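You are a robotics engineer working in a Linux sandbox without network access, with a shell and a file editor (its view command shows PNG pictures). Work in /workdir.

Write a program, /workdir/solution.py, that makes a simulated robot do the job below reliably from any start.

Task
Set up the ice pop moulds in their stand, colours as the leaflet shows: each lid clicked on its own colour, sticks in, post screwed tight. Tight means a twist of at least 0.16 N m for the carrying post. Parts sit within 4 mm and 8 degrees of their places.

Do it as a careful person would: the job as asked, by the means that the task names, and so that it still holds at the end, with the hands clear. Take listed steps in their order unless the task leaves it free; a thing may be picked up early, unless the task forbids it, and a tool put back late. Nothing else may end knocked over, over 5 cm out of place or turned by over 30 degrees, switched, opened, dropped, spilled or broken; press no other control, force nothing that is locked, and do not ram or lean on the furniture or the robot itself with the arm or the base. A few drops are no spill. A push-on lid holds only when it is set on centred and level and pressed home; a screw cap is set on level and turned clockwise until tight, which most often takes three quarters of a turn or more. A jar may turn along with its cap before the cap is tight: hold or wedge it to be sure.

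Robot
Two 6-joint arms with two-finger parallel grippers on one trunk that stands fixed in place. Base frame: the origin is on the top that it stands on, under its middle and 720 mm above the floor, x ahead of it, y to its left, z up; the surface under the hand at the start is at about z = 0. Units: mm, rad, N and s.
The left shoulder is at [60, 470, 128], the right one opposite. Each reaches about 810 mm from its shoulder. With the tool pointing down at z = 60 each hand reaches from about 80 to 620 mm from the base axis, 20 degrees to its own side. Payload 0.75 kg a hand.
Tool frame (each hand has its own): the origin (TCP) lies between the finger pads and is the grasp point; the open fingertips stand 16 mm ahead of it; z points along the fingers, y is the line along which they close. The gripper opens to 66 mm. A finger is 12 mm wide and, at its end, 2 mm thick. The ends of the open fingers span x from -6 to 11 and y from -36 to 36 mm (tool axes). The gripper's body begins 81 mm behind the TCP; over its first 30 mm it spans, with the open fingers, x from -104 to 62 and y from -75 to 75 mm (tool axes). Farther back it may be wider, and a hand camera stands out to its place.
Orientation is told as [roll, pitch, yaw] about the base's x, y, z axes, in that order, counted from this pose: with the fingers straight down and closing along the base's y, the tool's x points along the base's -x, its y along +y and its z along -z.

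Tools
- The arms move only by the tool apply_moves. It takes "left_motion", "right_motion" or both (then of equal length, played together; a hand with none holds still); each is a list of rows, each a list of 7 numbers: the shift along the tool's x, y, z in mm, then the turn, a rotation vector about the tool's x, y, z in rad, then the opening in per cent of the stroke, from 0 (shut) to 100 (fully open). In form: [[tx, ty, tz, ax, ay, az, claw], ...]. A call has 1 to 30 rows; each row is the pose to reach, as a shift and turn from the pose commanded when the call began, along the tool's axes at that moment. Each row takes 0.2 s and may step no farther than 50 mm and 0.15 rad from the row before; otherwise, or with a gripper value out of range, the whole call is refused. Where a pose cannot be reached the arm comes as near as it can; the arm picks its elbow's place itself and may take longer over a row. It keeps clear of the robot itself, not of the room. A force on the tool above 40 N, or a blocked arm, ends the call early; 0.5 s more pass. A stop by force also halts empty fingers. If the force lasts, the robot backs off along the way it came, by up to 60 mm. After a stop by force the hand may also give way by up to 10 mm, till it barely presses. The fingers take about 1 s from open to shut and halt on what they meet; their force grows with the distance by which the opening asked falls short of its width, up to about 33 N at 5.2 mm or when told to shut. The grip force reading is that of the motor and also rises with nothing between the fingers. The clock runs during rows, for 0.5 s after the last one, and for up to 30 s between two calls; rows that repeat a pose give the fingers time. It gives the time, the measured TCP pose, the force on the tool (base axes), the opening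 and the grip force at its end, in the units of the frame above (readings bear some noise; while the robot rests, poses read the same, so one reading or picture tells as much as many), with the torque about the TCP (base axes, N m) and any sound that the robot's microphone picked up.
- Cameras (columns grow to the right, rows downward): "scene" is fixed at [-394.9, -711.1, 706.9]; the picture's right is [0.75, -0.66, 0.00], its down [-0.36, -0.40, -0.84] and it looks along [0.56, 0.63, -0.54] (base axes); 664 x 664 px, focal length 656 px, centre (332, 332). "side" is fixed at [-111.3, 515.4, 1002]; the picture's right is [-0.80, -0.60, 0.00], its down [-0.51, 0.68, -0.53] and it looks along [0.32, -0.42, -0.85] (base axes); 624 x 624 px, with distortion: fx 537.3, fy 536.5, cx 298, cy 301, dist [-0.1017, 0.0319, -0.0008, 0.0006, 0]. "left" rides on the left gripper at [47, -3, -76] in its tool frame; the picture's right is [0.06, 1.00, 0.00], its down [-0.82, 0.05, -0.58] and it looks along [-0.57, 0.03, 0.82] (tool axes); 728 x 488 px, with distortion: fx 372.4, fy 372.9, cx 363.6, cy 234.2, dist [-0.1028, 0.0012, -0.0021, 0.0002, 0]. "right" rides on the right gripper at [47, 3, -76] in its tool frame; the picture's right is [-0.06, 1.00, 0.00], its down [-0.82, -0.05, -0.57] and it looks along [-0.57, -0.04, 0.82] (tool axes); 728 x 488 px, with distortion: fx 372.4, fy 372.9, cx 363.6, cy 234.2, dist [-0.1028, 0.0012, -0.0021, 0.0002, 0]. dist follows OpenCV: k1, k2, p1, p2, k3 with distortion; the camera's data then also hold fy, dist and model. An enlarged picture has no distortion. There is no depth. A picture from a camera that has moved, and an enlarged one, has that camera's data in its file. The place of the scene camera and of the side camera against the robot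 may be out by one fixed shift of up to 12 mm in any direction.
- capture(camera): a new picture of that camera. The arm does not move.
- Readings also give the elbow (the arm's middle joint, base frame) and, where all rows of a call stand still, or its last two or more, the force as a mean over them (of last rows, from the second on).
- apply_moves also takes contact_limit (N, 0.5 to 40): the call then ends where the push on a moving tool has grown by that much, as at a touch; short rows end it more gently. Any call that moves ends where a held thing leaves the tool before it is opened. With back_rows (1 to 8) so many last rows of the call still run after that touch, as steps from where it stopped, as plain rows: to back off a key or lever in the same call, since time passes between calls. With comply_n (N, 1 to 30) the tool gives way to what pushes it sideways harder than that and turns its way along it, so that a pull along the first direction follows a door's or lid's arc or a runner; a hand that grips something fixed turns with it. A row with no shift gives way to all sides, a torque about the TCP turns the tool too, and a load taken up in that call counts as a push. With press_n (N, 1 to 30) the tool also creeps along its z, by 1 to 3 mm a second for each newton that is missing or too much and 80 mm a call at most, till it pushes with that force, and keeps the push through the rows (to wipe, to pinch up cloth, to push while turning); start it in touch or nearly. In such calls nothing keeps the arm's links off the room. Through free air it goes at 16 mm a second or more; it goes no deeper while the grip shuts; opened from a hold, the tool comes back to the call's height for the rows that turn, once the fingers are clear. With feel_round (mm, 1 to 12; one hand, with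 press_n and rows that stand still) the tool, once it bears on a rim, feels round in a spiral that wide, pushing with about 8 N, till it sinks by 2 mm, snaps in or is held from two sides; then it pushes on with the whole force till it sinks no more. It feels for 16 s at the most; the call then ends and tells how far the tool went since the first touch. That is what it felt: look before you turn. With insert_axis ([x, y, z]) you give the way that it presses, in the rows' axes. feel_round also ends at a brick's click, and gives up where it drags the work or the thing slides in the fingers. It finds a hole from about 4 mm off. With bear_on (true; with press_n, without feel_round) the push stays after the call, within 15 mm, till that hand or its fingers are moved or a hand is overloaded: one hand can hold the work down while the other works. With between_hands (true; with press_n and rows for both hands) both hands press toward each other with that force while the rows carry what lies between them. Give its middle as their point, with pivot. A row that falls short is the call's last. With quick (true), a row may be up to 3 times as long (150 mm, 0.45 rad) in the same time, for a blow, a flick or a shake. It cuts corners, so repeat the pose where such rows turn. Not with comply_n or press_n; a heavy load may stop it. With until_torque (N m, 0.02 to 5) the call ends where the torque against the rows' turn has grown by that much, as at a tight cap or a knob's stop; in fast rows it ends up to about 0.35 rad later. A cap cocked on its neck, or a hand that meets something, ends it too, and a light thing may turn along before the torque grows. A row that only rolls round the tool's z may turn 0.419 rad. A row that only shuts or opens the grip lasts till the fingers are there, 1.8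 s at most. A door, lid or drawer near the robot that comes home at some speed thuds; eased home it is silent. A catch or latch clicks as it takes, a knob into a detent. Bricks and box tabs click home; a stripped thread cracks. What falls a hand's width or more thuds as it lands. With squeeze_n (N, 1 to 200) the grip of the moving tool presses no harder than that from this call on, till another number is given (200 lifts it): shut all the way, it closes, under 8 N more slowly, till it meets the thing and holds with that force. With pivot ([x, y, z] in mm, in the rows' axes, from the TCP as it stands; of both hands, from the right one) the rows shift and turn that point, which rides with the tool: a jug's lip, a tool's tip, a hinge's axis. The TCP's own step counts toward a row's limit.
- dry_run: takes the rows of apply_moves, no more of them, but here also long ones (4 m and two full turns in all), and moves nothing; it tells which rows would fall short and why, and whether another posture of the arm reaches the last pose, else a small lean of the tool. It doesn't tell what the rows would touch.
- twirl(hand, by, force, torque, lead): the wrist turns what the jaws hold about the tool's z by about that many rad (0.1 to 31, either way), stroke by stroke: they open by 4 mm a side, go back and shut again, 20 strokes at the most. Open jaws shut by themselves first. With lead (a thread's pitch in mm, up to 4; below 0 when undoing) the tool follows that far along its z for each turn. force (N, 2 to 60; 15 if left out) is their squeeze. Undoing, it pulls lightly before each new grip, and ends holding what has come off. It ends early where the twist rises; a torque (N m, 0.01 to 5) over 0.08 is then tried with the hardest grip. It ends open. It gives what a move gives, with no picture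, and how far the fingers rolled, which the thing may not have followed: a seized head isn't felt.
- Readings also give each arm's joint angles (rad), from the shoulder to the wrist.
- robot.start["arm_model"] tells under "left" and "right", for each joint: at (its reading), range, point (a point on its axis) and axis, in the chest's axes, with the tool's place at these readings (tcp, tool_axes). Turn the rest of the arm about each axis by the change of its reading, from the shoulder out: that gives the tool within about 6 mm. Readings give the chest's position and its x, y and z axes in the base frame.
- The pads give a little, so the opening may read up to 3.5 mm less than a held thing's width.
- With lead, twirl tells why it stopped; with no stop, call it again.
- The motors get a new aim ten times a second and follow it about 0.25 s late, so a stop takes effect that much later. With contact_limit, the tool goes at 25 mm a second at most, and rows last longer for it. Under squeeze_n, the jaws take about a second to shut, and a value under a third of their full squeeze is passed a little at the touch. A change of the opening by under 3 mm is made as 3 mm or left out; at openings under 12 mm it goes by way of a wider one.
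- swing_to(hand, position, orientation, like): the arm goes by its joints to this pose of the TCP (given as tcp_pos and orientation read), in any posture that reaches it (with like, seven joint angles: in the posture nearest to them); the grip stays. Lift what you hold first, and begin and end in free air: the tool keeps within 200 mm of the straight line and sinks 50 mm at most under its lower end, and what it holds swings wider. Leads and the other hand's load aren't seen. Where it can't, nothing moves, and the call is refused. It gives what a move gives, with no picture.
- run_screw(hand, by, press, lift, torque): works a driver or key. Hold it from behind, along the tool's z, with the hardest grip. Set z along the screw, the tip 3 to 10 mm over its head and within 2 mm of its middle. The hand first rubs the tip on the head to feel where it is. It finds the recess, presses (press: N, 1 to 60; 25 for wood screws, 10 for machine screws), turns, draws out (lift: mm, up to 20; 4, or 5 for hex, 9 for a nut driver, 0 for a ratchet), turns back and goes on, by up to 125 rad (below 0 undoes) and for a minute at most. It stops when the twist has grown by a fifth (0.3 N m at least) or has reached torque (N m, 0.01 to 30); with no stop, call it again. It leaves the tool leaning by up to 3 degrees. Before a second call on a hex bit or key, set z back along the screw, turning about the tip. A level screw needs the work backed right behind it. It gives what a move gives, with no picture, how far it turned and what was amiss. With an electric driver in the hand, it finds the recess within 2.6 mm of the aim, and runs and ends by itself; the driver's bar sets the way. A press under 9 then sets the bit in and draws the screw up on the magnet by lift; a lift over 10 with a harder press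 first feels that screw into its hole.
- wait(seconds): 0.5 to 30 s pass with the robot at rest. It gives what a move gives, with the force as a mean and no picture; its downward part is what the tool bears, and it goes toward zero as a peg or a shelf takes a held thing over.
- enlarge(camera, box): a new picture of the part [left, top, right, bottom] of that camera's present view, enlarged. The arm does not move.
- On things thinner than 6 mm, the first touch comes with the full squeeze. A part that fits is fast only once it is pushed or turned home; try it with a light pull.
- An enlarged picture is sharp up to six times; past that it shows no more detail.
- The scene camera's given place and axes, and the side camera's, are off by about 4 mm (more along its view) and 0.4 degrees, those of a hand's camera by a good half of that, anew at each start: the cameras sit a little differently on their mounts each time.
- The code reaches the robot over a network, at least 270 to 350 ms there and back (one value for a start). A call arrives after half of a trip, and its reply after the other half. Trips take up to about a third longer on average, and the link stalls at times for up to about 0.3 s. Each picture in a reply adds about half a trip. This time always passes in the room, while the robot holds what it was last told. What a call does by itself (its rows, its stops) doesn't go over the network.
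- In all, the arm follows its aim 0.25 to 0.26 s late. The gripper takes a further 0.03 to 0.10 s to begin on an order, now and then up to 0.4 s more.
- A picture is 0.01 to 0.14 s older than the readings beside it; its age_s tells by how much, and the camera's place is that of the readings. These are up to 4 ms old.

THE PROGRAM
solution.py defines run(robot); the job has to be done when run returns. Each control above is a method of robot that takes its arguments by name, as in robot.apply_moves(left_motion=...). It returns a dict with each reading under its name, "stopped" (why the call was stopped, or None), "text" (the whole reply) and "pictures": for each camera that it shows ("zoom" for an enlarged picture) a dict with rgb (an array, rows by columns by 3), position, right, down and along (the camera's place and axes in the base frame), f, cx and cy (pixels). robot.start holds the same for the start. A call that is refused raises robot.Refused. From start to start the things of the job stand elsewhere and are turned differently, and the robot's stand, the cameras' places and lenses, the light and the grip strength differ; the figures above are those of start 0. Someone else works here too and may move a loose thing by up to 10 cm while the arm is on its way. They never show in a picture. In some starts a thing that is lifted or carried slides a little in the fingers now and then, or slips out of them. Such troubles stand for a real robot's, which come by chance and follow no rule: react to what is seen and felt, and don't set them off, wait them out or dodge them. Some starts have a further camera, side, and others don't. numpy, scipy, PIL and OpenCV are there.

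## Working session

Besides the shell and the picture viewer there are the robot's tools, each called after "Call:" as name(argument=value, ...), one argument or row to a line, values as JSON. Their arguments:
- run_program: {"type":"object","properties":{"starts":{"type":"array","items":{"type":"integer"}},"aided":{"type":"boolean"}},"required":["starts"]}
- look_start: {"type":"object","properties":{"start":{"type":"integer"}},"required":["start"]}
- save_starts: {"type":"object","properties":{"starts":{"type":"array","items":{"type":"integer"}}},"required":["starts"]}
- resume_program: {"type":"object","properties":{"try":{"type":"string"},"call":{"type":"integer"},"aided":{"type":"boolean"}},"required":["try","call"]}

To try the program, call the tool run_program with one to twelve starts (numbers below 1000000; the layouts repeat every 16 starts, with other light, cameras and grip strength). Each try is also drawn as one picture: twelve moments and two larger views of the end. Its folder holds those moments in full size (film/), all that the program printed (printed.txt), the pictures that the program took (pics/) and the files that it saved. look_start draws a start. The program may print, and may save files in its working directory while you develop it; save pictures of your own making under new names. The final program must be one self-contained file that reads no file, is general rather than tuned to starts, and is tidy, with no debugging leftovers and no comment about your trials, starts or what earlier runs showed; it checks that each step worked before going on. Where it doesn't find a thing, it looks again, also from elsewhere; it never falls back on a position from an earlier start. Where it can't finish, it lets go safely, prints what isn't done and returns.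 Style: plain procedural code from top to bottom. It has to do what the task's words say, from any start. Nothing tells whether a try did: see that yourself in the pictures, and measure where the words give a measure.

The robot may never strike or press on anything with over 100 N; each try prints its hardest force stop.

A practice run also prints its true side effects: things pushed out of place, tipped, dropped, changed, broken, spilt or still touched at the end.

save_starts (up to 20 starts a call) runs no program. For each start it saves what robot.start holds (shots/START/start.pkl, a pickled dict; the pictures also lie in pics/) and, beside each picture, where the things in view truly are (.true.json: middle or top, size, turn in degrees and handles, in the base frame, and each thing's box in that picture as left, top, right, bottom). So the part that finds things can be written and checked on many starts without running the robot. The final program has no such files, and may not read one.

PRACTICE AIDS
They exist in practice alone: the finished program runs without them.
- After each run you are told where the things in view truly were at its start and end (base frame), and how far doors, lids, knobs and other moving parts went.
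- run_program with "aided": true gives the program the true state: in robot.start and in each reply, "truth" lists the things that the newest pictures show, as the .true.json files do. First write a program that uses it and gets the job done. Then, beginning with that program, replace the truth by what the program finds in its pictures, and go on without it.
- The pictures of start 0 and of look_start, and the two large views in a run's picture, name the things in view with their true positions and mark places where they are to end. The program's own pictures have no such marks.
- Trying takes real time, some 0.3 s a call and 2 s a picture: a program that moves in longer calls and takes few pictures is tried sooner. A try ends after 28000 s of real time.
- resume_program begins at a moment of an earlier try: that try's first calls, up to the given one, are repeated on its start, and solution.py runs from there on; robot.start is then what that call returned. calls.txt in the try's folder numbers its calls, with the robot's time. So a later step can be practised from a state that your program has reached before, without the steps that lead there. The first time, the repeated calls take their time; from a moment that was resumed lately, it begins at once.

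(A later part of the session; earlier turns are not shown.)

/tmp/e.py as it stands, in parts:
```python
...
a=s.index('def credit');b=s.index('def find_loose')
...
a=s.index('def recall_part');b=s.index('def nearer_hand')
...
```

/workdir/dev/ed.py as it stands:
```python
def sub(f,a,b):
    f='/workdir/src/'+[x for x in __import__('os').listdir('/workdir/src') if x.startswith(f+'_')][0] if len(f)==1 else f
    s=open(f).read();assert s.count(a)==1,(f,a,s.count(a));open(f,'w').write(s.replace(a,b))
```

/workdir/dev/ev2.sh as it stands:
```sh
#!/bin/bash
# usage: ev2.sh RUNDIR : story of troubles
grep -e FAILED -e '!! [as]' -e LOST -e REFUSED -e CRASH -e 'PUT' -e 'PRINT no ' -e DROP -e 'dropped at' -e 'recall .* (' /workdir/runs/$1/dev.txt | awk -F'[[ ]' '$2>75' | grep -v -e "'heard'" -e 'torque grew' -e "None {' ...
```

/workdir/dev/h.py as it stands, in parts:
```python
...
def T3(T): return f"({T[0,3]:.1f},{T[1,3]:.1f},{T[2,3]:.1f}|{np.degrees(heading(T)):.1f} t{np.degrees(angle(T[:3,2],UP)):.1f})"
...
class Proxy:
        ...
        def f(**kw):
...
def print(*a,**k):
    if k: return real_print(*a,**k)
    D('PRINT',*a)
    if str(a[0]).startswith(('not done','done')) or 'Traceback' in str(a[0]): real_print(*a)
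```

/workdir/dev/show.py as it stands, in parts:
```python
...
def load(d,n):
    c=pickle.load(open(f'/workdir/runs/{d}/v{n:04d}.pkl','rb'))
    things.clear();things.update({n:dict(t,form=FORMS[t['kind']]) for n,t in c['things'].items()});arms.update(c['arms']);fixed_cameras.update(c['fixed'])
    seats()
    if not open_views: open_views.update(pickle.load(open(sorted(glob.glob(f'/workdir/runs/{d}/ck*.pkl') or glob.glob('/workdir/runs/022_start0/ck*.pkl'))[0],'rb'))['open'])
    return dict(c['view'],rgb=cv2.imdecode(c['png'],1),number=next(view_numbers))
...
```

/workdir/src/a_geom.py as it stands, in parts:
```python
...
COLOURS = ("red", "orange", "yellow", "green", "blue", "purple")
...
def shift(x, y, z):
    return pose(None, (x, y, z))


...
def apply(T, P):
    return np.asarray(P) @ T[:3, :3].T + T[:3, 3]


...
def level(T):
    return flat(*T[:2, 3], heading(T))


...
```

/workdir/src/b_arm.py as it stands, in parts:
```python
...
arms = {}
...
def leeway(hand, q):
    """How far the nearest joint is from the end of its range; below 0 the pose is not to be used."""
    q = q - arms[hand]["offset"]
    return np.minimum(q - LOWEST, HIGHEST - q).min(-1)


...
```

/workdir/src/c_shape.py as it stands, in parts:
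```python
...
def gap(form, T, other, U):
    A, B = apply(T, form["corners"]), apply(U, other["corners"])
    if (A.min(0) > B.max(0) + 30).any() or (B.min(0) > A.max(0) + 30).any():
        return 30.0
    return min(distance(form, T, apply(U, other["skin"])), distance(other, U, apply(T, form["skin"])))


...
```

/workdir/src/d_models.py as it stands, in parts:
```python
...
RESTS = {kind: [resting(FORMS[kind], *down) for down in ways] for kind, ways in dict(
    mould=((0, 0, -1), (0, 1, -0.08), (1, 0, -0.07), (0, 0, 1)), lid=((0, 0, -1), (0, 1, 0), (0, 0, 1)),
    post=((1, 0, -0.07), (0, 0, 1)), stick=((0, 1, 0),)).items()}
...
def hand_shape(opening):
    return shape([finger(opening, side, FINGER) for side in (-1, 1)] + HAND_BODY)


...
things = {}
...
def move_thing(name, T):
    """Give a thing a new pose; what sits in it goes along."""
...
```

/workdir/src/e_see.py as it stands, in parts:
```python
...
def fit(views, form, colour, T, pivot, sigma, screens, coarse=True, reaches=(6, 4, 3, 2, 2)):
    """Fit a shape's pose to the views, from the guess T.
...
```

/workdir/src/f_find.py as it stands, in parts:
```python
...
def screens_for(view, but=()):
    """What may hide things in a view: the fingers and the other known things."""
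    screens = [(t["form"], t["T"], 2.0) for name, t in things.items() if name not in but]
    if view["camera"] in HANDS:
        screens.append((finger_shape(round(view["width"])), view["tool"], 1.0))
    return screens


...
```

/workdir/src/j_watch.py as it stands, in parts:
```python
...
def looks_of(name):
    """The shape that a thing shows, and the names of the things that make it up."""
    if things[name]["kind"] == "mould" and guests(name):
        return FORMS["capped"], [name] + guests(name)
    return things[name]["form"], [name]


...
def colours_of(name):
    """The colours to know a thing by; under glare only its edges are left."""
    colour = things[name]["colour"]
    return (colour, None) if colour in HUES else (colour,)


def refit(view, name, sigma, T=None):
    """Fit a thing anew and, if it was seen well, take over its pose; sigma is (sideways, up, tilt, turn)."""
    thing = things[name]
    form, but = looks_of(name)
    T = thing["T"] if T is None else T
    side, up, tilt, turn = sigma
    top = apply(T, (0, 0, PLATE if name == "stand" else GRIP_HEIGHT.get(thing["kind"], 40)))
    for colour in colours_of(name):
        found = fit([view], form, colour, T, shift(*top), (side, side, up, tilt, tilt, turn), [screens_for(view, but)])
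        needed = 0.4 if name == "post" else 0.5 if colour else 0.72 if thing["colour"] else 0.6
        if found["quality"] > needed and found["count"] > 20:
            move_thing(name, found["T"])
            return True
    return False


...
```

```bash
cd /workdir && for s in 60 62; do echo "== $s"; dev/ev2.sh 047_start$s; done
```

```text
== 60
84 dropped at [275.6, -60.6, 195.7]
86 LOST post True
95 recall post (41.5,-15.5,7.2|55.8 t86.2) in None.
106 line_up there is no room for that grip on the post
399 !! apply_moves stopped in row 5 (right hand): the force on the tool passed its limit at 40 N (the readings
404 !! apply_moves stopped in row 6 (right hand): the force on the tool passed its limit at 40 N (the readings
406 put the red lid did not go in
557 dropped at [-24.7, -123.1, 133.4]
559 LOST purple lid True
568 recall purple lid (-26.1,-121.1,0.0|128.9 t0.3) in None.
568 travel no clear way for the right hand
568 PRINT no clear way for the right hand
624 dropped at [298.1, 55.5, 227.3]
626 LOST stick 1 True
672 recall stick 1 (495.7,-118.0,43.6|177.2 t105.1) in None.
772 dropped at [198.6, -333.0, 231.6]
774 LOST stick 5 True
826 find_again the stick 5 cannot be found
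837 dropped at [283.3, -163.2, 300.6]
839 LOST stick 6 True
850 recall stick 5 (272.4,-180.0,3.5|-0.2 t10.7) in None.
904 find_again the stick 6 cannot be found
981 find_again the stick 6 cannot be found
984 pick there is no room for that grip on the stick 1
984 drag no hand can get at the stick 1 as it lies
984 PRINT no hand can get at the stick 1 as it lies
984 LOST stick 1 True
1042 find_again the stick 1 cannot be found
1096 find_again the stick 1 cannot be found
1163 find_again the stick 6 cannot be found
1213 find_again the stick 1 cannot be found
1282 find_again the stick 6 cannot be found
1312 recall stick 1 (230.9,-113.7,41.5|-90.1 t0.6) in purple lid.
1333 pick the stick 1 is not where it was
1356 pick the stick 1 is not where it was
1372 pick the stick 1 is not where it was
1392 pick the stick 1 is not where it was
1411 pick the stick 1 is not where it was
1430 pick the stick 1 is not where it was
1449 pick the stick 1 is not where it was
1468 pick the stick 1 is not where it was
1486 pick the stick 1 is not where it was
1504 pick the stick 1 is not where it was
1521 pick the stick 1 is not where it was
1541 pick the stick 1 is not where it was
1557 pick the stick 1 is not where it was
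== 62
212 dropped at [312.3, 69.1, 191.5]
214 LOST orange mould True
219 recall orange mould (315.9,72.2,7.3|89.9 t0.0) in stand.
380 pick the green lid is not between the fingers
383 LOST green lid False
383 pick the green lid is not where it was
389 recall green lid (306.8,-321.6,-0.8|163.4 t0.1) in None.
663 dropped at [224.4, 228.4, 329.3]
665 LOST stick 3 True
671 recall stick 3 (209.4,202.5,52.6|-75.6 t119.3) in None.
707 dropped at [297.3, 70.7, 308.0]
709 LOST stick 4 True
761 find_again the stick 4 cannot be found
832 find_again the stick 4 cannot be found
920 LOST stick 3 True
966 find_again the stick 3 cannot be found
1016 recall stick 3 (519.0,203.7,6.1|-2.5 t80.0) in None.
1029 LOST stick 3 True
1077 find_again the stick 3 cannot be found
1127 find_again the stick 3 cannot be found
1191 find_again the stick 4 cannot be found
1242 find_again the stick 3 cannot be found
1313 find_again the stick 4 cannot be found
1362 find_again the stick 3 cannot be found
```

```bash
cd /workdir && python3 dev/show.py 047_start60:627-640,775-790 047_start62:666-671,710-722 -c 5 -s 0.42 -r 1
```

```text
(no output)
```

View /workdir/v/a.png

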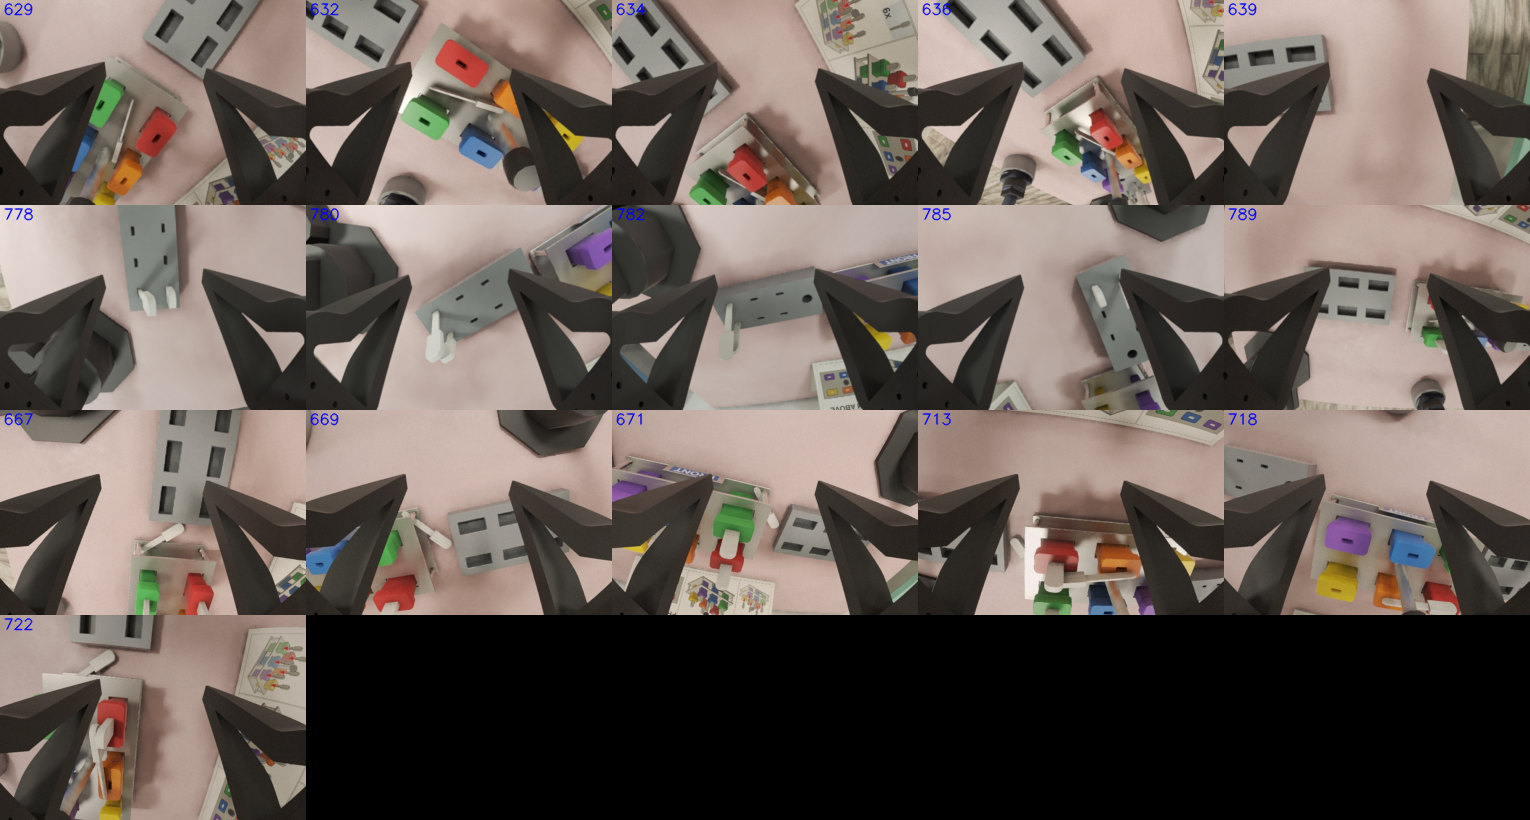

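```bash
cd /workdir && awk -F'[[ ]' '$2>=380 && $2<=430' runs/047_start60/dev.txt | grep -v CHECK | cut -c1-150 | head -60
```

```text
[380 994]   lower 0 -> 0.4 True F [-1.2 -1.2 -2.3]
[380 994] let_go
[381 995]   jaws right 66.0 -> 66.0 0.0
[383 998]     fit mould q0.84 n123 seen0.56 [ 2.2  0.6 -2.7] [ 0.2  0.9 -0.2]
[383 998] plan red lid (60.4,-315.3,0.8|39.3 t0.2) 2.2 right y10 red mould (312.4,55.6,86.3|-89.8 t1.1)
[383 998] pick
[388 1015]     fit lid q0.93 n149 seen0.62 [-0.2 -0.3  0.2] [-0.4  1.2 -0.2]
[390 1018]     fit lid q0.86 n141 seen0.63 [-0.   0.2 -0.6] [-0.2  0.5 -0.5]
[391 1021]   settle [ 0.8 -0.2  0.3] F [-0.8 -1.5 -0.9]
[392 1022]   jaws right 0 -> 30.9 33.1
[393 1025] line_up
[397 1037]     fit lid q0.93 n121 seen0.50 [ 0.5 -0.  -0.7] [-0.8  0.9  0.9]
[397 1037]   load True [ 2.8  2.  25.5] axis [  9.3  -8.6 -55.9]
[397 1037]     fit mould q0.96 n108 seen0.43 [-2.9  1.1 -0.7] [0.7 0.6 0.2]
[399 1042]   !! apply_moves stopped in row 5 (right hand): the force on the tool passed its limit at 40 N (the readings are from after the stop); the 
[400 1043]   settle [-0.3  1.2  2. ] F [-13.3 -24.   -8.1]
[401 1043]     fit lid q0.95 n124 seen0.50 [-0.   0.1  0.2] [-0.5  0.2  0.3]
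[401 1043]   load True [ 2.8  2.2 25.7] axis [  9.2  -9.1 -55.8]
[403 1048]   settle [ 0.2 -0.2 -1. ] F [ -9.7 -16.2  -7.7]
[404 1050]   !! apply_moves stopped in row 6 (right hand): the force on the tool passed its limit at 40 N (the readings are from after the stop); the 
[405 1051]   lower 1 -> 2.0 False F [-11.8 -19.3  -8.4]
[406 1054] FAILED in put the red lid did not go in
[406 1054] PRINT the red lid did not go in
[406 1054] plan red lid (310.2,56.6,122.9|-89.7 t0.5) 2.1 right y9 None (110.0,-90.0,0.0|180.0 t0.0)
[406 1054] line_up
[411 1072]     fit lid q0.89 n116 seen0.50 [-0.  -0.   0.5] [-0.3 -1.8 -0.2]
[411 1072]   load True [ 2.4  2.2 26.1] axis [ 10.9  -9.4 -55.5]
[412 1075]   settle [-0.1  0.1 -0. ] F [ 0.   5.8 -0.1]
[413 1075]     fit lid q0.91 n118 seen0.50 [0.  0.  0.1] [-0.1 -0.6  0. ]
[413 1075]   load True [ 2.3  2.2 26.2] axis [ 11.5  -9.4 -55.3]
[414 1078]   settle [ 0.4 -0.3  0.1] F [ 0.4  2.1 -0.5]
[415 1080]   lower -1 -> -0.6 True F [0.4 2.2 3. ]
[415 1080] let_go
[416 1081]   jaws right 42.0 -> 42.2 0.0
[418 1083]     fit lid q0.92 n149 seen0.62 [-0.2  0.6  0.1] [-0.6 -0.6  0.2]
[418 1083] plan red lid (109.9,-89.5,0.1|-179.7 t0.8) 0.5 left y0 red mould (309.5,56.8,88.3|90.4 t1.0)
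[418 1083] pick
[425 1108]     fit lid q0.93 n154 seen0.64 [-0.6  1.1 -2.9] [0.3 3.1 0.7]
[428 1113]     fit lid q0.92 n153 seen0.64 [ 0.8  0.1 -1.1] [-0.5 -1.1 -0.2]
[430 1117]   settle [-0.6 -0.1  1. ] F [ 1.  -0.5 -0.8]
```

```bash
cd /workdir && cat > dev/t40.py <<'E'
import sys
exec(open('/workdir/dev/show.py').read())
d='047_start60'
for n in (397,401):
    v=load(d,n);h=v['camera'];T=v['tool'];print(n,T3(T),T[:3,2].round(2),T[:3,0].round(2),arms[h]['read'].round(2),leeway(h,arms[h]['read']+arms[h]['offset']),arms[h]['force'])
    print({k:round(gap(hand_shape(31),T,t['form'],t['T']),1) for k,t in things.items() if k!='red lid' and gap(hand_shape(31),T,t['form'],t['T'])<40})
E
python3 dev/t40.py; cat src/b_arm.py; python3 dev/show.py 047_start60:397,401 -c 2 -s 0.7
```

```text
397 (268.4,48.7,151.6|89.0 t166.9) [-0.14  0.18 -0.97] [0.02 0.98 0.18] [1.11 0.69 0.79 0.22 1.54 2.75] 0.10070919448826565 [-11.  -19.3  -9.3]
{'robot': 30.0, 'stand': 30.0, 'leaflet': 30.0, 'block': 30.0, 'tray': 30.0, 'stick 1': 30.0, 'stick 2': 30.0, 'stick 3': 30.0, 'stick 4': 30.0, 'stick 5': 30.0, 'stick 6': 30.0, 'red mould': 30.0, 'orange mould': 30.0, 'orange lid': 30.0, 'yellow mould': 30.0, 'yellow lid': 30.0, 'green mould': 30.0, 'green lid': 30.0, 'blue lid': 30.0, 'blue mould': 30.0, 'purple mould': 30.0, 'purple lid': 30.0, 'post': 30.0}
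401 (311.1,50.9,128.0|90.2 t167.1) [-0.15  0.17 -0.97] [-0.    0.99  0.17] [1.04 0.85 0.56 0.23 1.63 2.68] 0.0644105459729245 [-13.3 -24.   -8.1]
{'robot': 30.0, 'stand': 30.0, 'leaflet': 30.0, 'block': 30.0, 'tray': 30.0, 'stick 1': 30.0, 'stick 2': 30.0, 'stick 3': 30.0, 'stick 4': 30.0, 'stick 5': 30.0, 'stick 6': 30.0, 'red mould': np.float64(13.3), 'orange mould': 30.0, 'orange lid': 30.0, 'yellow mould': 30.0, 'yellow lid': 30.0, 'green mould': 30.0, 'green lid': 30.0, 'blue lid': 30.0, 'blue mould': 30.0, 'purple mould': 30.0, 'purple lid': 30.0, 'post': np.float64(20.4)}
# ---------------------------------------------------------------- the arms

SHOULDERS = dict(left=np.array([60.0, 470, 128]), right=np.array([60.0, -470, 128]))
UPPER_ARM, UPPER_BEND, FOREARM, HAND_LENGTH = np.hypot(300, 59.55), np.arctan2(59.55, 300), 300.0, 199.7
WRIST_TO_TOOL = np.array([[0.0, 0, 1], [0, 1, 0], [-1, 0, 0]])
LOWEST = np.array([-2.5, -1.6, 0.5, -2.8, 0.3, -2.85])
HIGHEST = np.array([2.5, 1.12, 2.85, 2.8, 2.05, 2.85])
STROKE = 66.0

arms = {}
sounds = []


class Failed(Exception):
    """A step did not work; the message says why."""


def attempt(step, robot, *more):
    """Take a step; it tells whether the step worked, and prints why not."""
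    try:
        step(robot, *more)
        return True
    except (Failed, robot.Refused, ArithmeticError, LookupError, ValueError, cv2.error) as trouble:
        print(trouble)
        return False


def elbow_and_wrist(hand, q):
    out = np.array([np.cos(q[0]), np.sin(q[0]), 0])
    elbow = SHOULDERS[hand] + UPPER_ARM * (out * np.sin(q[1] + UPPER_BEND) + UP * np.cos(q[1] + UPPER_BEND))
    return elbow, elbow + FOREARM * (out * np.sin(q[1] + q[2]) + UP * np.cos(q[1] + q[2]))


def forward(hand, q):
    """The tool's pose at these six joint angles."""
    R = rot_z(q[0]) @ rot_y(q[1] + q[2] - np.pi / 2) @ rot_x(q[3]) @ rot_y(q[4]) @ rot_x(q[5]) @ WRIST_TO_TOOL
    return pose(R, elbow_and_wrist(hand, q)[1] + HAND_LENGTH * R[:, 2])


def joints_for(hand, T):
    """The joint angles for tool poses, elbow up and wrist bent down; out of reach the arm is stretched."""
    w = T[..., :3, 3] - HAND_LENGTH * T[..., :3, 2] - SHOULDERS[hand]
    turn, rise = np.arctan2(w[..., 1], w[..., 0]), np.arctan2(w[..., 2], np.hypot(w[..., 0], w[..., 1]))
    d = np.clip(norm(w, axis=-1), 20, UPPER_ARM + FOREARM - 0.01)
    upper = np.pi / 2 - rise - np.arccos((UPPER_ARM ** 2 + d * d - FOREARM ** 2) / (2 * UPPER_ARM * d)) - UPPER_BEND
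    fore = np.arccos((FOREARM ** 2 + d * d - UPPER_ARM ** 2) / (2 * FOREARM * d)) - rise
    c, s, flatness, drop = np.cos(turn), np.sin(turn), np.cos(fore), np.sin(fore)
    forearm = np.stack([c * flatness, s * flatness, -drop, -s, c, 0 * c, c * drop, s * drop, flatness], -1)
    M = forearm.reshape(w.shape + (3,)) @ T[..., :3, :3] @ WRIST_TO_TOOL.T
    return np.stack([turn, upper, fore + np.pi / 2 - upper, np.arctan2(M[..., 1, 0], -M[..., 2, 0]),
                     np.arccos(np.clip(M[..., 0, 0], -1, 1)), np.arctan2(M[..., 0, 1], M[..., 0, 2])], -1)


def leeway(hand, q):
    """How far the nearest joint is from the end of its range; below 0 the pose is not to be used."""
    q = q - arms[hand]["offset"]
    return np.minimum(q - LOWEST, HIGHEST - q).min(-1)


def read_pose(reply, hand):
    return pose(Rotation.from_euler("xyz", reply[hand + "_orientation"]).as_matrix() @ FINGERS_DOWN,
                reply[hand + "_tcp_pos"])


def joints(hand):
    return arms[hand]["read"] + arms[hand]["offset"]


def tool(hand):
    """Where the tool truly is: the readings, put right by the calibration."""
    return forward(hand, joints(hand))


def note(reply):
    if reply.get("heard"):
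        sounds.append(str(reply["heard"]))
    for hand in HANDS:
        arm = arms[hand]
        arm.update(read=joints_for(hand, read_pose(reply, hand)), width=reply[hand + "_width"],
                   force=np.array(reply[hand + "_ft_force"]))
        if arm["holds"]:
            move_thing(arm["holds"], tool(hand) @ arm["grip"])
    return reply


def set_up_arms(start):
    for hand in HANDS:
        mount = inv(read_pose(start, hand)) @ camera_pose(start["pictures"][hand])
        arms[hand] = dict(offset=np.zeros(6), mount=mount, aim=None, claw=STROKE,
                          trim=np.zeros((2, 6)), holds=None, grip=None, span=0.0)
    note(start)


def command(hand, read, way):
    """The pose to command so that the joints, which sag and rub, come to these readings going that way."""
    r = norm((elbow_and_wrist(hand, read)[1] - SHOULDERS[hand])[:2])
    sag = np.array([0, 0.07 * r - 7.5, 5.5, 0, 0, 0]) / 1000
    friction = np.array([2.2, 0.026 * r + 7.0, 7.2, 3.0, 3.4, 2.8]) / 1000
    back, forth = arms[hand]["trim"]
    return forward(hand, read - sag + (forth + back) / 2 + way * (friction + (forth - back) / 2))


def take_aim(robot, hand):
    """Give the arm its present place as an absolute aim, since some calls leave the aim unknown."""
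    arm = arms[hand]
    arm["aim"] = command(hand, arm["read"], 0)
    orientation = Rotation.from_matrix(arm["aim"][:3, :3] @ FINGERS_DOWN).as_euler("xyz")
    try:
        note(robot.swing_to(hand=hand, position=arm["aim"][:3, 3].tolist(), orientation=orientation.tolist()))
    except robot.Refused:
        arm["aim"] = forward(hand, arm["read"])


def send(robot, hand, aims, **options):
    """Play a list of commanded poses."""
    arm = arms[hand]
    claw = float(np.clip(100 * arm["claw"] / STROKE, 0, 100))
    for k in range(0, len(aims), 18):
        part = aims[k:k + 18]
        rows = [untwist(inv(arm["aim"]) @ T).tolist() + [claw] for T in part]
        reply = note(robot.apply_moves(**{hand + "_motion": rows}, **options))
        arm["aim"] = part[-1]
        if reply["stopped"] or "press_n" in options or "short" in reply["text"]:
            take_aim(robot, hand)
            break
    if arm["holds"] and arm["width"] < 0.5 * arm["span"]:
        name, arm["holds"] = arm["holds"], None
        lose(name, True)
        raise Failed("the %s slipped out of the fingers" % name)
    return reply


def drive(robot, hand, path, step=36, learn=0.35):
    """Follow a path of true joint angles against sag and friction; that share of the error refines their estimates."""
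    arm = arms[hand]
    q, way, aims = arm["read"], np.zeros(6), []
    for goal in path:
        goal = goal - arm["offset"]
        length = norm(forward(hand, q)[:3, 3] - forward(hand, goal)[:3, 3])
        count = int(max(length / step, abs(goal - q)[:3].max() * 450 / step, abs(goal - q).sum() / 0.15)) + 1
        way = np.where(abs(goal - q) > 0.0008, np.sign(goal - q), way)
        aims += [command(hand, at, way) for at in np.linspace(q, goal, count + 1)[1:]]
        q = goal
    reply = send(robot, hand, spaced(arm["aim"], aims + aims[-1:] * 2 + [command(hand, q, 0)]))
    if norm(forward(hand, q)[:3, 3] - forward(hand, arm["read"])[:3, 3]) > 8:
        take_aim(robot, hand)
    elif not reply["stopped"]:
        error = np.clip(q - arm["read"], -0.012, 0.012)
        arm["trim"] = np.clip(arm["trim"] + learn * error * [way < 0, way > 0], -0.015, 0.015)
    return reply


def spaced(last, aims):
    """The same commanded poses, with more between them where a row would be too long."""
    out = []
    for T in aims:
        D = untwist(inv(last) @ T)
        count = int(max(norm(D[:3]) / 48, norm(D[3:]) / 0.14)) + 1
        out += [blend(last, T, (k + 1) / count) for k in range(count)]
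        last = T
    return out


def line(hand, A, B):
    count = int(max(norm(A[:3, 3] - B[:3, 3]) / 15, norm(untwist(inv(A) @ B)[3:]) / 0.1)) + 1
    return [joints_for(hand, blend(A, B, (k + 1) / count)) for k in range(count)]


def glide(robot, hand, T, step=20, learn=0.35):
    """Move the tool in a straight line."""
    return drive(robot, hand, line(hand, tool(hand), T), step, learn)


def settle(robot, hand, T, point=(0, 0, 0), within=0.7):
    """Creep up on a pose until that point of the tool lies right, asking less each time; it gives the error that is left."""
    for k in range(7):
        if norm((apply(tool(hand), point) - apply(T, point)) * [1, 1, 0.6]) < within + 0.25 * k:
            break
        if glide(robot, hand, T, learn=0.55)["stopped"]:
            break
    return apply(tool(hand), point) - apply(T, point)


def set_jaws(robot, hand, opening, squeeze=200):
    arms[hand]["claw"] = opening
    return send(robot, hand, [arms[hand]["aim"]] * (2 if opening == 0 else 1), squeeze_n=squeeze)
```

View /workdir/v/a.png

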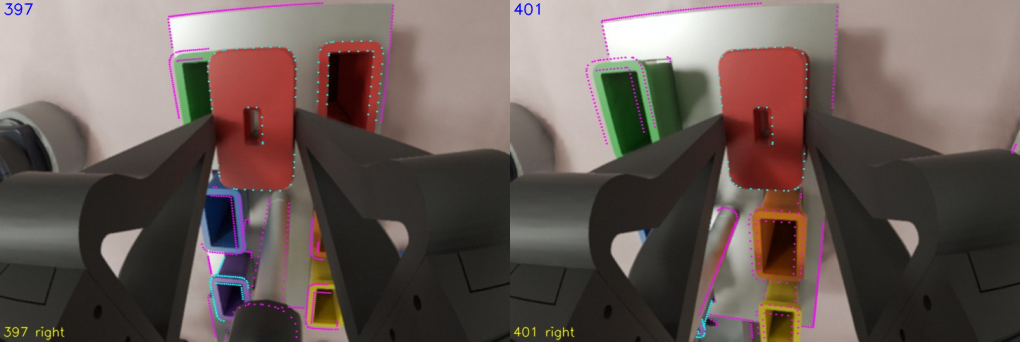

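```bash
cd /workdir && awk -F'[[ ]' '($2>=150 && $2<=170) || ($2>=468 && $2<=480)' runs/047_start61/dev.txt | grep -v "CHECK\|recall" | cut -c1-120 | head -60; ls runs/047_start61/ | grep "^v01[56]\|^v047" | tr '\n' ' '
```

```text
[151 453]     fit mould q0.83 n152 seen0.70 [-0.2  0.3 -0.5] [-0.  -0.1  0.1]
[151 453]   settle [ 0.2  0.6 -0.1] F [ 4.3  3.3 -2. ]
[152 456]   jaws left 0 -> 30.8 33.0
[153 458] line_up
[157 468]     fit mould q0.81 n147 seen0.70 [-0.  -0.   0.2] [ 0.4  0.1 -0. ]
[157 468]   load True [11.  -0.7 91.9] axis [ -4.6   0.4 -57.1]
[157 468]     fit stand q0.94 n181 seen0.05 [ 1.8 -0.2 -1.5] [-0.2  1.  -0.5]
[159 473]   settle [ 0.3 -0.3  0.1] F [ 1.4 -1.1 -2.5]
[160 473]     fit mould q0.85 n154 seen0.70 [ 0.  0. -0.] [0.1 0.1 0. ]
[160 473]   load True [11.2 -0.8 91.8] axis [ -4.7   0.5 -57.1]
[160 473]     fit stand q0.93 n163 seen0.04 [ 0.8  0.1 -1.4] [-0.1  1.1  0.1]
[164 481]   settle [-0.   0.3 -0.5] F [-2.1  3.6 -4.1]
[165 483]   lower 37.0 -> 37.3 True F [  6.4 -11.8   2.9]
[166 486]   lower 0 -> 5.3 False F [ 5.  -7.5  7.5]
[167 490] FAILED in put the yellow mould did not go in
[167 490] PRINT the yellow mould did not go in
[167 490] plan yellow mould (314.1,-11.2,80.2|90.1 t0.0) 0.7 left y-5 stand (313.3,-12.0,6.0|89.9 t1.1)
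[167 490] line_up
[169 492]     fit mould q0.91 n147 seen0.62 [0.5 0.  4.9] [-0.   0.1 -0.1]
[169 492]   load True [11.9 -0.7 96.7] axis [ -4.9   0.5 -57.1]
[169 492]     fit stand q1.00 n190 seen0.05 [ 0.8  0.3 -1.7] [-0.3  1.1 -0.1]
[470 1201]   settle [ 0.4  0.6 -1.9] F [ 6.2 16.6  3.3]
[471 1201]     fit lid q0.78 n109 seen0.53 [-0.1 -0.1  0.6] [-0.  -0.8 -0.8]
[471 1201]   load True [ 4.2 -0.2 27.4] axis [ -0.5   0.  -57.3]
[473 1206]   settle [ 0.5 -0.8  0.4] F [ 1.2  2.7 -0.8]
[474 1207]   lower 1 -> 5.4 True F [0.5 2.8 2.1]
[474 1207]   before (241.0,-9.0,122.4|-90.3 t178.9)
[476 1212]   press 22 (242.3,-7.1,120.0|-90.4 t176.0) F [2.7, 7.0, 28.1]
[476 1212] let_go
[477 1213]   jaws right 42.0 -> 41.9 0.1
[479 1216]     fit capped q0.49 n74 seen0.58 [-6.1  2.   5.5] [ 0.3 -0.6 -1.8]
[479 1216]     fit capped q0.68 n103 seen0.58 [-5.6  4.  -4.9] [ 0.2 -0.4 -0. ]
[479 1216] LOST purple lid True
[479 1216] FAILED in put the purple lid did not stay in its place
[479 1216] PRINT the purple lid did not stay in its place
[479 1216] find_again
v0151.pkl v0157.pkl v0160.pkl v0169.pkl v0471.pkl v0479.pkl 
```

```bash
cd /workdir && awk -F'[[ ]' '($2>=454 && $2<=470)' runs/047_start61/dev.txt | grep -v "CHECK\|recall" | cut -c1-120 | tail -14; python3 dev/show.py 047_start61:466-479 -c 3 -s 0.6
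```

```text
[454 1154]     fit lid q0.69 n69 seen0.27 [ 12.   -2.3 -18.2] [  7.5 -27.6 -46.5]
[454 1154] FAILED in find_again the green lid cannot be found
[454 1154] PRINT the green lid cannot be found
[454 1154] plan purple lid (385.5,-326.2,-0.1|154.4 t0.2) 0.5 right y0 purple mould (233.1,-11.0,87.9|-89.7 t1.3)
[454 1154] pick
[458 1174]     fit lid q0.98 n162 seen0.64 [ 0.2 -0.2 -0.2] [ 0.8  2.3 -0.4]
[460 1177]     fit lid q0.88 n147 seen0.64 [ 0.   0.2 -0.8] [-0.1 -1.   0.2]
[462 1182]   settle [-0.5 -0.4 -0.8] F [-0.2 -1.3 -1.6]
[463 1183]   jaws right 0 -> 30.8 33.1
[464 1185] line_up
[467 1194]     fit lid q0.93 n128 seen0.52 [ 0.4 -0.   1.4] [0.2 1.5 0.1]
[467 1194]   load True [ 4.5 -0.  26.8] axis [ -1.3   0.1 -57.3]
[467 1194]     fit mould q0.67 n72 seen0.41 [ 7.8 -2.2  0.5] [-0.6  0.3  0.2]
[470 1201]   settle [ 0.4  0.6 -1.9] F [ 6.2 16.6  3.3]
```

View /workdir/v/a.png

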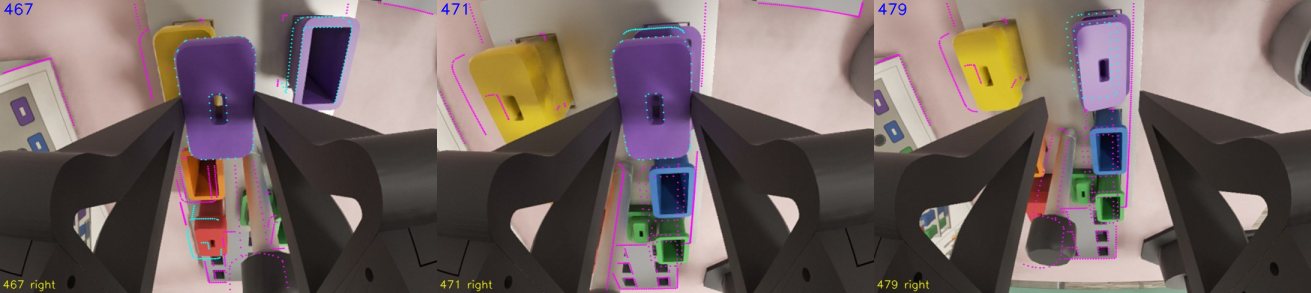

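```bash
cd /workdir && cat > dev/t41.py <<'E'
import sys
exec(open('/workdir/dev/show.py').read())
import re
rows=[]
for d in sorted(sum((glob.glob(f'/workdir/runs/{a}*') for a in sys.argv[1:]),[])):
    d=d.split('/')[-1];target=None;seen=set()
    for l in open(f'/workdir/runs/{d}/dev.txt'):
        m=re.match(r'\[(\d+) \d+\] plan (\w+ ?\w*) \(.*\) [\d.]+ \w+ \S+ (\w+ ?\w*) \(',l)
        if m: part,host=m[2],m[3]
        m=re.match(r'\[(\d+) \d+\]     fit (mould|capped) q([\d.]+)',l)
        if m and 0.45<float(m[3])<0.8 and int(m[1]) not in seen and os.path.exists(f'/workdir/runs/{d}/v{int(m[1]):04d}.pkl') and host.split()[0] in COLOURS:
            n=int(m[1]);seen.add(n);v=load(d,n);name=host.split()[0]+' mould'
            if name not in things or things[name]['host']!='stand' or not any(a['holds'] for a in arms.values()): continue
            form,but=looks_of(name);T=level(things['stand']['T'])@things[name]['seat'];top=apply(T,(0,0,86))
            fs=[fit([v],form,c,T,shift(*top),(4,4,2,0.015,0.015,0.03),[screens_for(v,but)]) for c in (things[name]['colour'],None)]
            dd=norm(fs[0]['x'][:3]-fs[1]['x'][:3]);rows.append(dd)
            if dd>2: print(d,n,name,m[2],[(round(f['quality'],2),f['count'],f['x'][:3].round(1).tolist()) for f in fs],flush=True)
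print(len(rows))
E
timeout 560 python3 dev/t41.py 047 046 042 041 040
```

```text
040_start25 441 purple mould mould [(0.64, 70, [5.5, -3.1, -0.2]), (0.76, 86, [0.1, -3.0, -1.1])]
040_start25 449 purple mould mould [(0.67, 76, [0.9, -0.2, 1.0]), (0.77, 89, [-4.6, -0.0, 0.0])]
041_start27 558 purple mould capped [(0.82, 100, [0.3, -0.1, 2.7]), (0.79, 96, [0.2, 0.1, 0.1])]
047_start61 467 purple mould mould [(0.67, 72, [7.8, -2.2, 0.5]), (0.78, 89, [1.2, -1.8, -2.2])]
71
```

```bash
cd /workdir && cat > /tmp/e.py <<'E'
exec(open('/workdir/dev/ed.py').read())
sub('j','''    for colour in colours_of(name):
        found = fit([view], form, colour, T, shift(*top), (side, side, up, tilt, tilt, turn), [screens_for(view, but)])
        needed = 0.4 if name == "post" else 0.5 if colour else 0.72 if thing["colour"] else 0.6
        if found["quality"] > needed and found["count"] > 20:
            move_thing(name, found["T"])
            return True
    return False
''','''    best = 0.0
    for colour in colours_of(name):
        found = fit([view], form, colour, T, shift(*top), (side, side, up, tilt, tilt, turn), [screens_for(view, but)])
        needed = 0.4 if name == "post" else 0.5 if colour else 0.72 if thing["colour"] else 0.6
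        if found["quality"] > max(needed, best + 0.05) and found["count"] > 20:
            move_thing(name, found["T"])
            best = found["quality"]
        if best > 0.78:
            break
    return best > 0
''')
sub('d','lid=((0, 0, -1), (0, 1, 0), (0, 0, 1)),','lid=((0, 0, -1), (0, 1, 0), (0, 0, 1), (1, 0, 0)),')
E
python3 /tmp/e.py; cat dev/t35.py dev/t35.sh; sed -n '/^def outline/,$p' src/e_see.py; sed -n 60,128p src/e_see.py
```

```text
exec(open('/workdir/dev/show.py').read().split("if __name__")[0])
CASES=[('043_start47',112,123,'post'),('043_start47',84,93,'post'),('043_start47',739,750,'stick 3'),('043_start49',644,656,'stick 2'),('043_start49',786,797,'stick 3'),('043_start49',1143,1154,'stick 5'),
('043_start52',631,646,'stick 1'),('043_start52',692,704,'stick 2'),('043_start47',876,880,'stick 4'),('043_start47',891,898,'stick 5'),('043_start47',947,952,'stick 6'),('043_start49',627,633,'stick 1'),('043_start50',89,96,'post'),('043_start52',86,91,'post'),('043_start52',926,931,'stick 4'),('043_start52',971,977,'stick 5'),('043_start47',570,582,'stick 1'),('043_start50',579,589,'stick 1')]
def views_of(d,a,b):
    have=sorted(int(f[-8:-4]) for f in glob.glob(f'/workdir/runs/{d}/v*.pkl'));open_views.clear()
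    return [load(d,n) for n in have if a<=n<=b]
if sys.argv[0].endswith('t35.py'):
  ims=[]
  for k in map(int,sys.argv[2:]) if sys.argv[2:] else range(len(CASES)):
    d,a,b,name=CASES[k];V=views_of(d,a,b);kind=name.split()[0];things.pop(name,None);col='dark' if kind=='post' else 'pale'
    out=[]
    if k in(3,4,5): add_thing('stick 1','stick',flat(372.6,-246.3,np.radians(-8.4),3.9)@RESTS['stick'][0]@shift(0,0,0)@inv(shift(*(RESTS['stick'][0][:3,:3].T@RESTS['stick'][0][:3,3]))))
    for n in range(2,len(V)+1):
        t=time.time();T,sure=find_loose(V[:n],name,kind,col,True)
        out.append(f"{n}: {sure:.2f} {T is not None and T3(T)} {time.time()-t:.0f}s")
    print(k,d[-2:],name,' | '.join(out),flush=True)
    if T is not None:
        for v in best_views(V,name,T,FORMS[kind],2):
            im=draw(v,FORMS[kind],T,most=120,r=16);c=pixels(v,apply(T,FORMS[kind]['middle'])).astype(int).clip((110,110),(618,378))
            im=im[c[1]-110:c[1]+110,c[0]-110:c[0]+110].copy();cv2.putText(im,f'{k} {sure:.2f}',(3,14),0,0.5,(0,0,255),1,cv2.LINE_AA);ims.append(im)
  pickle.dump(ims,open(f'/tmp/ims{sys.argv[1]}.pkl','wb'))
cd /workdir; export OMP_NUM_THREADS=1 OPENBLAS_NUM_THREADS=1
python dev/t35.py a ${1:-0 1 2 3 4 5 6 7} > /tmp/oa 2>&1 & python dev/t35.py b ${2:-8 9 10 11 12 13 14 15 16 17} > /tmp/ob 2>&1; wait; cat /tmp/oa /tmp/ob
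python -c "
import pickle,sys;sys.path.insert(0,'/workdir/dev');from u import sheet
sheet(pickle.load(open('/tmp/imsa.pkl','rb'))+pickle.load(open('/tmp/imsb.pkl','rb')),8,'/workdir/v/a.png')"
def outline(view, form, T, screens=(), most=260, share=1.0):
    """The visible edge points of a shape at the pose T, in the shape's own frame."""
    C = inv(view["T"]) @ T
    eye = inv(C)[:3, 3]
    ends, owner = form["ends"], form["owner"]
    facing = np.einsum("ijk,ik->ij", form["faces"], unit(eye - ends.mean(1)))
    rim = (facing[:, 0] > 0.15) & (form["sharp"] | (facing[:, 1] < 0.1))
    index = np.flatnonzero(np.where(owner < 0, rim, facing[:, 0] * facing[:, 1] <= 0))
    u = project(view, apply(C, ends[index]))
    lengths = np.clip(norm(u[:, 1] - u[:, 0], axis=1), 1e-3, 900)
    step = max(3.0, share * lengths.sum() / most)
    reach = np.cumsum(lengths)
    at = np.linspace(0, reach[-1], 2 * int(reach[-1] / step) + 3)[1::2]
    k = np.searchsorted(reach, at)
    t = ((reach[k] - at) / lengths[k])[:, None]
    index = index[k]
    X = ends[index, 0] * (1 - t) + ends[index, 1] * t
    across = unit(np.cross(ends[index, 1] - ends[index, 0], X - eye))
    across *= np.sign(((X - form["inner"][index]) * across).sum(1))[:, None]
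    keep = (in_picture if view["camera"] in HANDS else visible)(view, apply(T, X)) > 0.5
    solo = owner[index] >= 0
    for k, planes in enumerate(form["planes"]):
        other = owner[index] != k
        keep &= ~(other & behind(planes, eye, X + 0.3 * across, -0.1))
        solo &= ~(other & behind(planes, eye, X + 1.0 * across + unit(X - eye) * 400, 0))
    if keep.any():
        keep[keep] = ~hidden(view["T"][:3, 3], apply(T, X[keep]), screens)
    if share == 1 and step > 4 and keep.mean() < 0.4:
        return outline(view, form, T, screens, most, keep.mean() + 0.02)
    return dict(X=X[keep], along=unit(np.cross(X - eye, across))[keep], solo=solo[keep],
                painted=form["painted"][index[keep]], scale=view["f"][0] / norm(X - eye, axis=1)[keep], whole=len(X))


def edge_pixels(view, C, edge):
    """Pixels and outward normals of edge points; C holds one or more poses in the camera's frame."""
    X = np.stack([edge["X"], edge["X"] + 0.2 * edge["along"]]).astype(np.float32)
    C = C.astype(np.float32)
    u, ahead = (project(view, P @ np.swapaxes(C[..., :3, :3], -1, -2) + C[..., None, :3, 3]) for P in X)
    du, dv = np.moveaxis(ahead - u, -1, 0)
    return u, np.stack([dv, -du], -1) / (np.hypot(du, dv) + 1e-6)[..., None]


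def match_edges(view, C, edge, colour, reach):
    """For each edge point the likeliest edge in the picture, within reach pixels across it."""
    u, n = edge_pixels(view, C, edge)
    s = np.arange(-reach - 1.5, reach + 1.6, 0.5)
    grid = u[:, None] + s[None, :, None] * n[:, None]
    t = n[:, None, ::-1] * [1, -1]
    profile = sum(lookup(lab_map(view), grid + k * t) for k in (-2, -1, 0, 1, 2)) / 5
    g = norm(profile[:, 4:] - profile[:, :-4], axis=2)
    s, grid = s[2:-2], grid[:, 2:-2]
    score = np.sqrt(np.minimum(g, 60)) * np.exp(-0.5 * (s / (reach + 0.5)) ** 2)
    score *= (g >= np.roll(g, 1, 1)) & (g >= np.roll(g, -1, 1)) & (g > 4)
    score *= (grid > 3).all(-1) & (grid < view["size"] - 4).all(-1)
    score[:, [0, -1]] = 0
    if colour:
        score *= (lookup(colour_map(view, colour, 0.17), grid - 2.5 * n[:, None]) > 0.4) | ~edge["painted"][:, None]
    if colour in HUES:
        score *= 1 - 0.8 * edge["solo"][:, None] * lookup(colour_map(view, colour), grid + 2.5 * n[:, None])
    best = score.argmax(1).clip(1, len(s) - 2)
    rows = np.arange(len(u))
    a, b, c = g[rows, best - 1], g[rows, best], g[rows, best + 1]
    offset = s[best] + np.clip(0.25 * (a - c) / np.minimum(a - 2 * b + c, -1e-6), -0.3, 0.3)
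    weight = np.minimum(b / 14, 1) * (score[rows, best] > 0)
    return u + offset[:, None] * n, n, weight


def twists(x):
    T = np.tile(np.eye(4), (len(x), 1, 1))
    T[:, :3, :3] = Rotation.from_rotvec(x[:, 3:]).as_matrix()
    T[:, :3, 3] = x[:, :3]
    return T


def outline_score(view, edge, u, n, colour, blur):
    """For each set of pixels u, how much of an outline lies on edges and has the colour just inside."""
    score = edge_strength(lookup(edge_map(view, round(blur)), u), n).sum(1) * (1 + blur / 3)
    if colour:
        M = colour_map(view, colour)
        step = (1.5 + 1.5 * blur) * n
        score += (lookup(M, u - step) - lookup(M, u + step) * edge["solo"]) @ edge["painted"] * 0.6
    if colour == "dark":
        W = warmth_map(view)
        contrast = lookup(W, u + 3 * n) - lookup(W, u - 5 * edge["scale"][:, None] * n)
        score += np.clip(contrast / 0.06, -1, 1) @ ~edge["painted"] * 0.6
    return score


def search(views, form, colour, T, pivot, sigma, screens, start):
    """The twist about the pivot, within a few sigma, whose outline lies best on the pictures' edges."""
    rng = np.random.default_rng(0)
    rest = inv(pivot) @ T
    pool, spread = start[None], 1.2
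    for stage in range(4):
        x = pool[rng.integers(len(pool), size=700)] + rng.normal(size=(700, 6)) * sigma * spread
        x[:len(pool)] = pool
        poses = pivot @ twists(x) @ rest
        score, count = np.zeros(len(x)), 0
        for view, around in zip(views, screens):
            edge = outline(view, form, poses[0], around, 110)
            if len(edge["X"]) < 4:
                continue
            u, n = edge_pixels(view, inv(view["T"]) @ poses, edge)
            blur = np.clip(np.median(norm(u - u[0], axis=2)) * 0.16, 1, 6) if stage == 0 else max(1, 3 - stage)
            score += outline_score(view, edge, u, n, colour, blur)
            count += len(edge["X"])
        score = score / max(count, 1) - (0.002 * (x / sigma) ** 2 + 0.0004 * (x / sigma) ** 4).sum(1)
        pool = x[np.argsort(-score)[:(14, 8, 4, 1)[stage]]]
        spread *= 0.42
    return pool[0]


def fit(views, form, colour, T, pivot, sigma, screens, coarse=True, reaches=(6, 4, 3, 2, 2)):
    """Fit a shape's pose to the views, from the guess T.

    The pose may differ from the guess by a twist about the pivot with deviations sigma.
    It gives the pose, the share of the visible outline that was found, and how sure each part of the twist is.
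    """
    sigma = np.array(sigma, float)
    rest = inv(pivot) @ T
    x = search(views, form, colour, T, pivot, sigma, screens, np.zeros(6)) if coarse else np.zeros(6)
    nudges = np.r_[np.zeros((1, 6)), np.diag([0.05] * 3 + [0.0005] * 3)]
    result = dict(T=T, quality=0.0, count=0, seen=0.0, info=np.zeros((6, 6)), x=x)
    for reach in reaches:
        found, whole = [], 0
        for view, around in zip(views, screens):
            now = pivot @ twist(x) @ rest
            edge = outline(view, form, now, around)
            whole += edge["whole"]
            if len(edge["X"]) >= 4:
                found.append((view, edge["X"]) + match_edges(view, inv(view["T"]) @ now, edge, colour, reach))
        if not found:
            return result
        weight = np.concatenate([f[4] for f in found])
        for _ in range(3):
            poses = pivot @ twists(x + nudges) @ rest
            gaps = []
            for view, X, target, n, _ in found:
                C = inv(view["T"]) @ poses
                gaps.append(((project(view, X @ np.swapaxes(C[:, :3, :3], 1, 2) + C[:, None, :3, 3]) - target) * n).sum(2))
            gaps = np.hstack(gaps)
            J = (gaps[1:] - gaps[0]).T / nudges[1:].sum(1)
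            w = weight / (1 + (gaps[0] / (0.35 * reach)) ** 2) * min(1, 40 / len(weight)) / 0.6 ** 2
            info = (J * w[:, None]).T @ J
            x = x - np.linalg.solve(info + np.diag(sigma ** -2), J.T @ (w * gaps[0]) + x / sigma ** 2)
        good = (weight > 0) & (abs(gaps[0]) < 1.3)
        result = dict(T=pivot @ twist(x) @ rest, quality=float(good.mean()), count=int(good.sum()),
                      seen=len(good) / whole, info=info, x=x)
    return result


    box = np.r_[middle - half, middle + half].round().astype(int).tolist()
    return make_view(robot.enlarge(camera=hand, box=box)["pictures"]["zoom"], hand)


def project(view, P):
    """Pixels of points that are given in the camera's frame."""
    z = np.maximum(P[..., 2], 1.0)
    x, y = P[..., 0] / z, P[..., 1] / z
    k1, k2, p1, p2, k3 = view["dist"].tolist()
    r2 = np.minimum(x * x + y * y, 2.5)
    k = 1 + r2 * (k1 + r2 * (k2 + r2 * k3))
    u = x * k + 2 * p1 * x * y + p2 * (r2 + 2 * x * x)
    v = y * k + 2 * p2 * x * y + p1 * (r2 + 2 * y * y)
    (fx, fy), (cx, cy) = view["f"].tolist(), view["c"].tolist()
    return np.stack([u * fx + cx, v * fy + cy], -1)


def pixels(view, P):
    return project(view, apply(inv(view["T"]), P))


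def in_picture(view, P, border=4):
    P = apply(inv(view["T"]), P)
    u = project(view, P)
    return (P[..., 2] > 15) & (u > border).all(-1) & (u < view["size"] - 1 - border).all(-1)


def rays(view, u):
    K = np.array([[view["f"][0], 0, view["c"][0]], [0, view["f"][1], view["c"][1]], [0, 0, 1]])
    xy = cv2.undistortPoints(np.array(u, float).reshape(-1, 1, 2), K, view["dist"])[:, 0]
    return unit(np.c_[xy, np.ones(len(xy))]) @ view["T"][:3, :3].T


def at_height(view, u, z):
    d = rays(view, u)
    return view["T"][:3, 3] + d * ((z - view["T"][2, 3]) / np.minimum(d[:, 2], -0.02))[:, None]


def lookup(image, u):
    u = np.ascontiguousarray(u, np.float32)
    return cv2.remap(image, u, None, cv2.INTER_LINEAR, borderMode=cv2.BORDER_CONSTANT)


def smooth(view):
    return cv2.GaussianBlur(view["rgb"].astype(np.float32), (0, 0), 0.8)


@remembered
def lab_map(view):
    return cv2.transform(smooth(view), np.array([[1 / 3, 1 / 3, 1 / 3], [1, -1, 0], [0.5, 0.5, -1]]))


@remembered
def warmth_map(view):
    """How much redder than green each pixel is, whether lit or shaded."""
    lab = lab_map(view)
    return cv2.blur(lab[..., 1] / (lab[..., 0] + 25), (3, 3))


def standing_out(image):
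    """By how much each pixel's value exceeds those round it."""
    return image - cv2.medianBlur(np.clip(image, 0, 255).astype(np.uint8), 91)


@remembered
def hsv_map(view):
    return cv2.split(cv2.cvtColor(smooth(view), cv2.COLOR_RGB2HSV))
```

```bash
cd /workdir && python3 dev/show.py 047_start60:629,632 047_start62:669,722 -c 2 -s 1 -r 1
```

```text
(no output)
```

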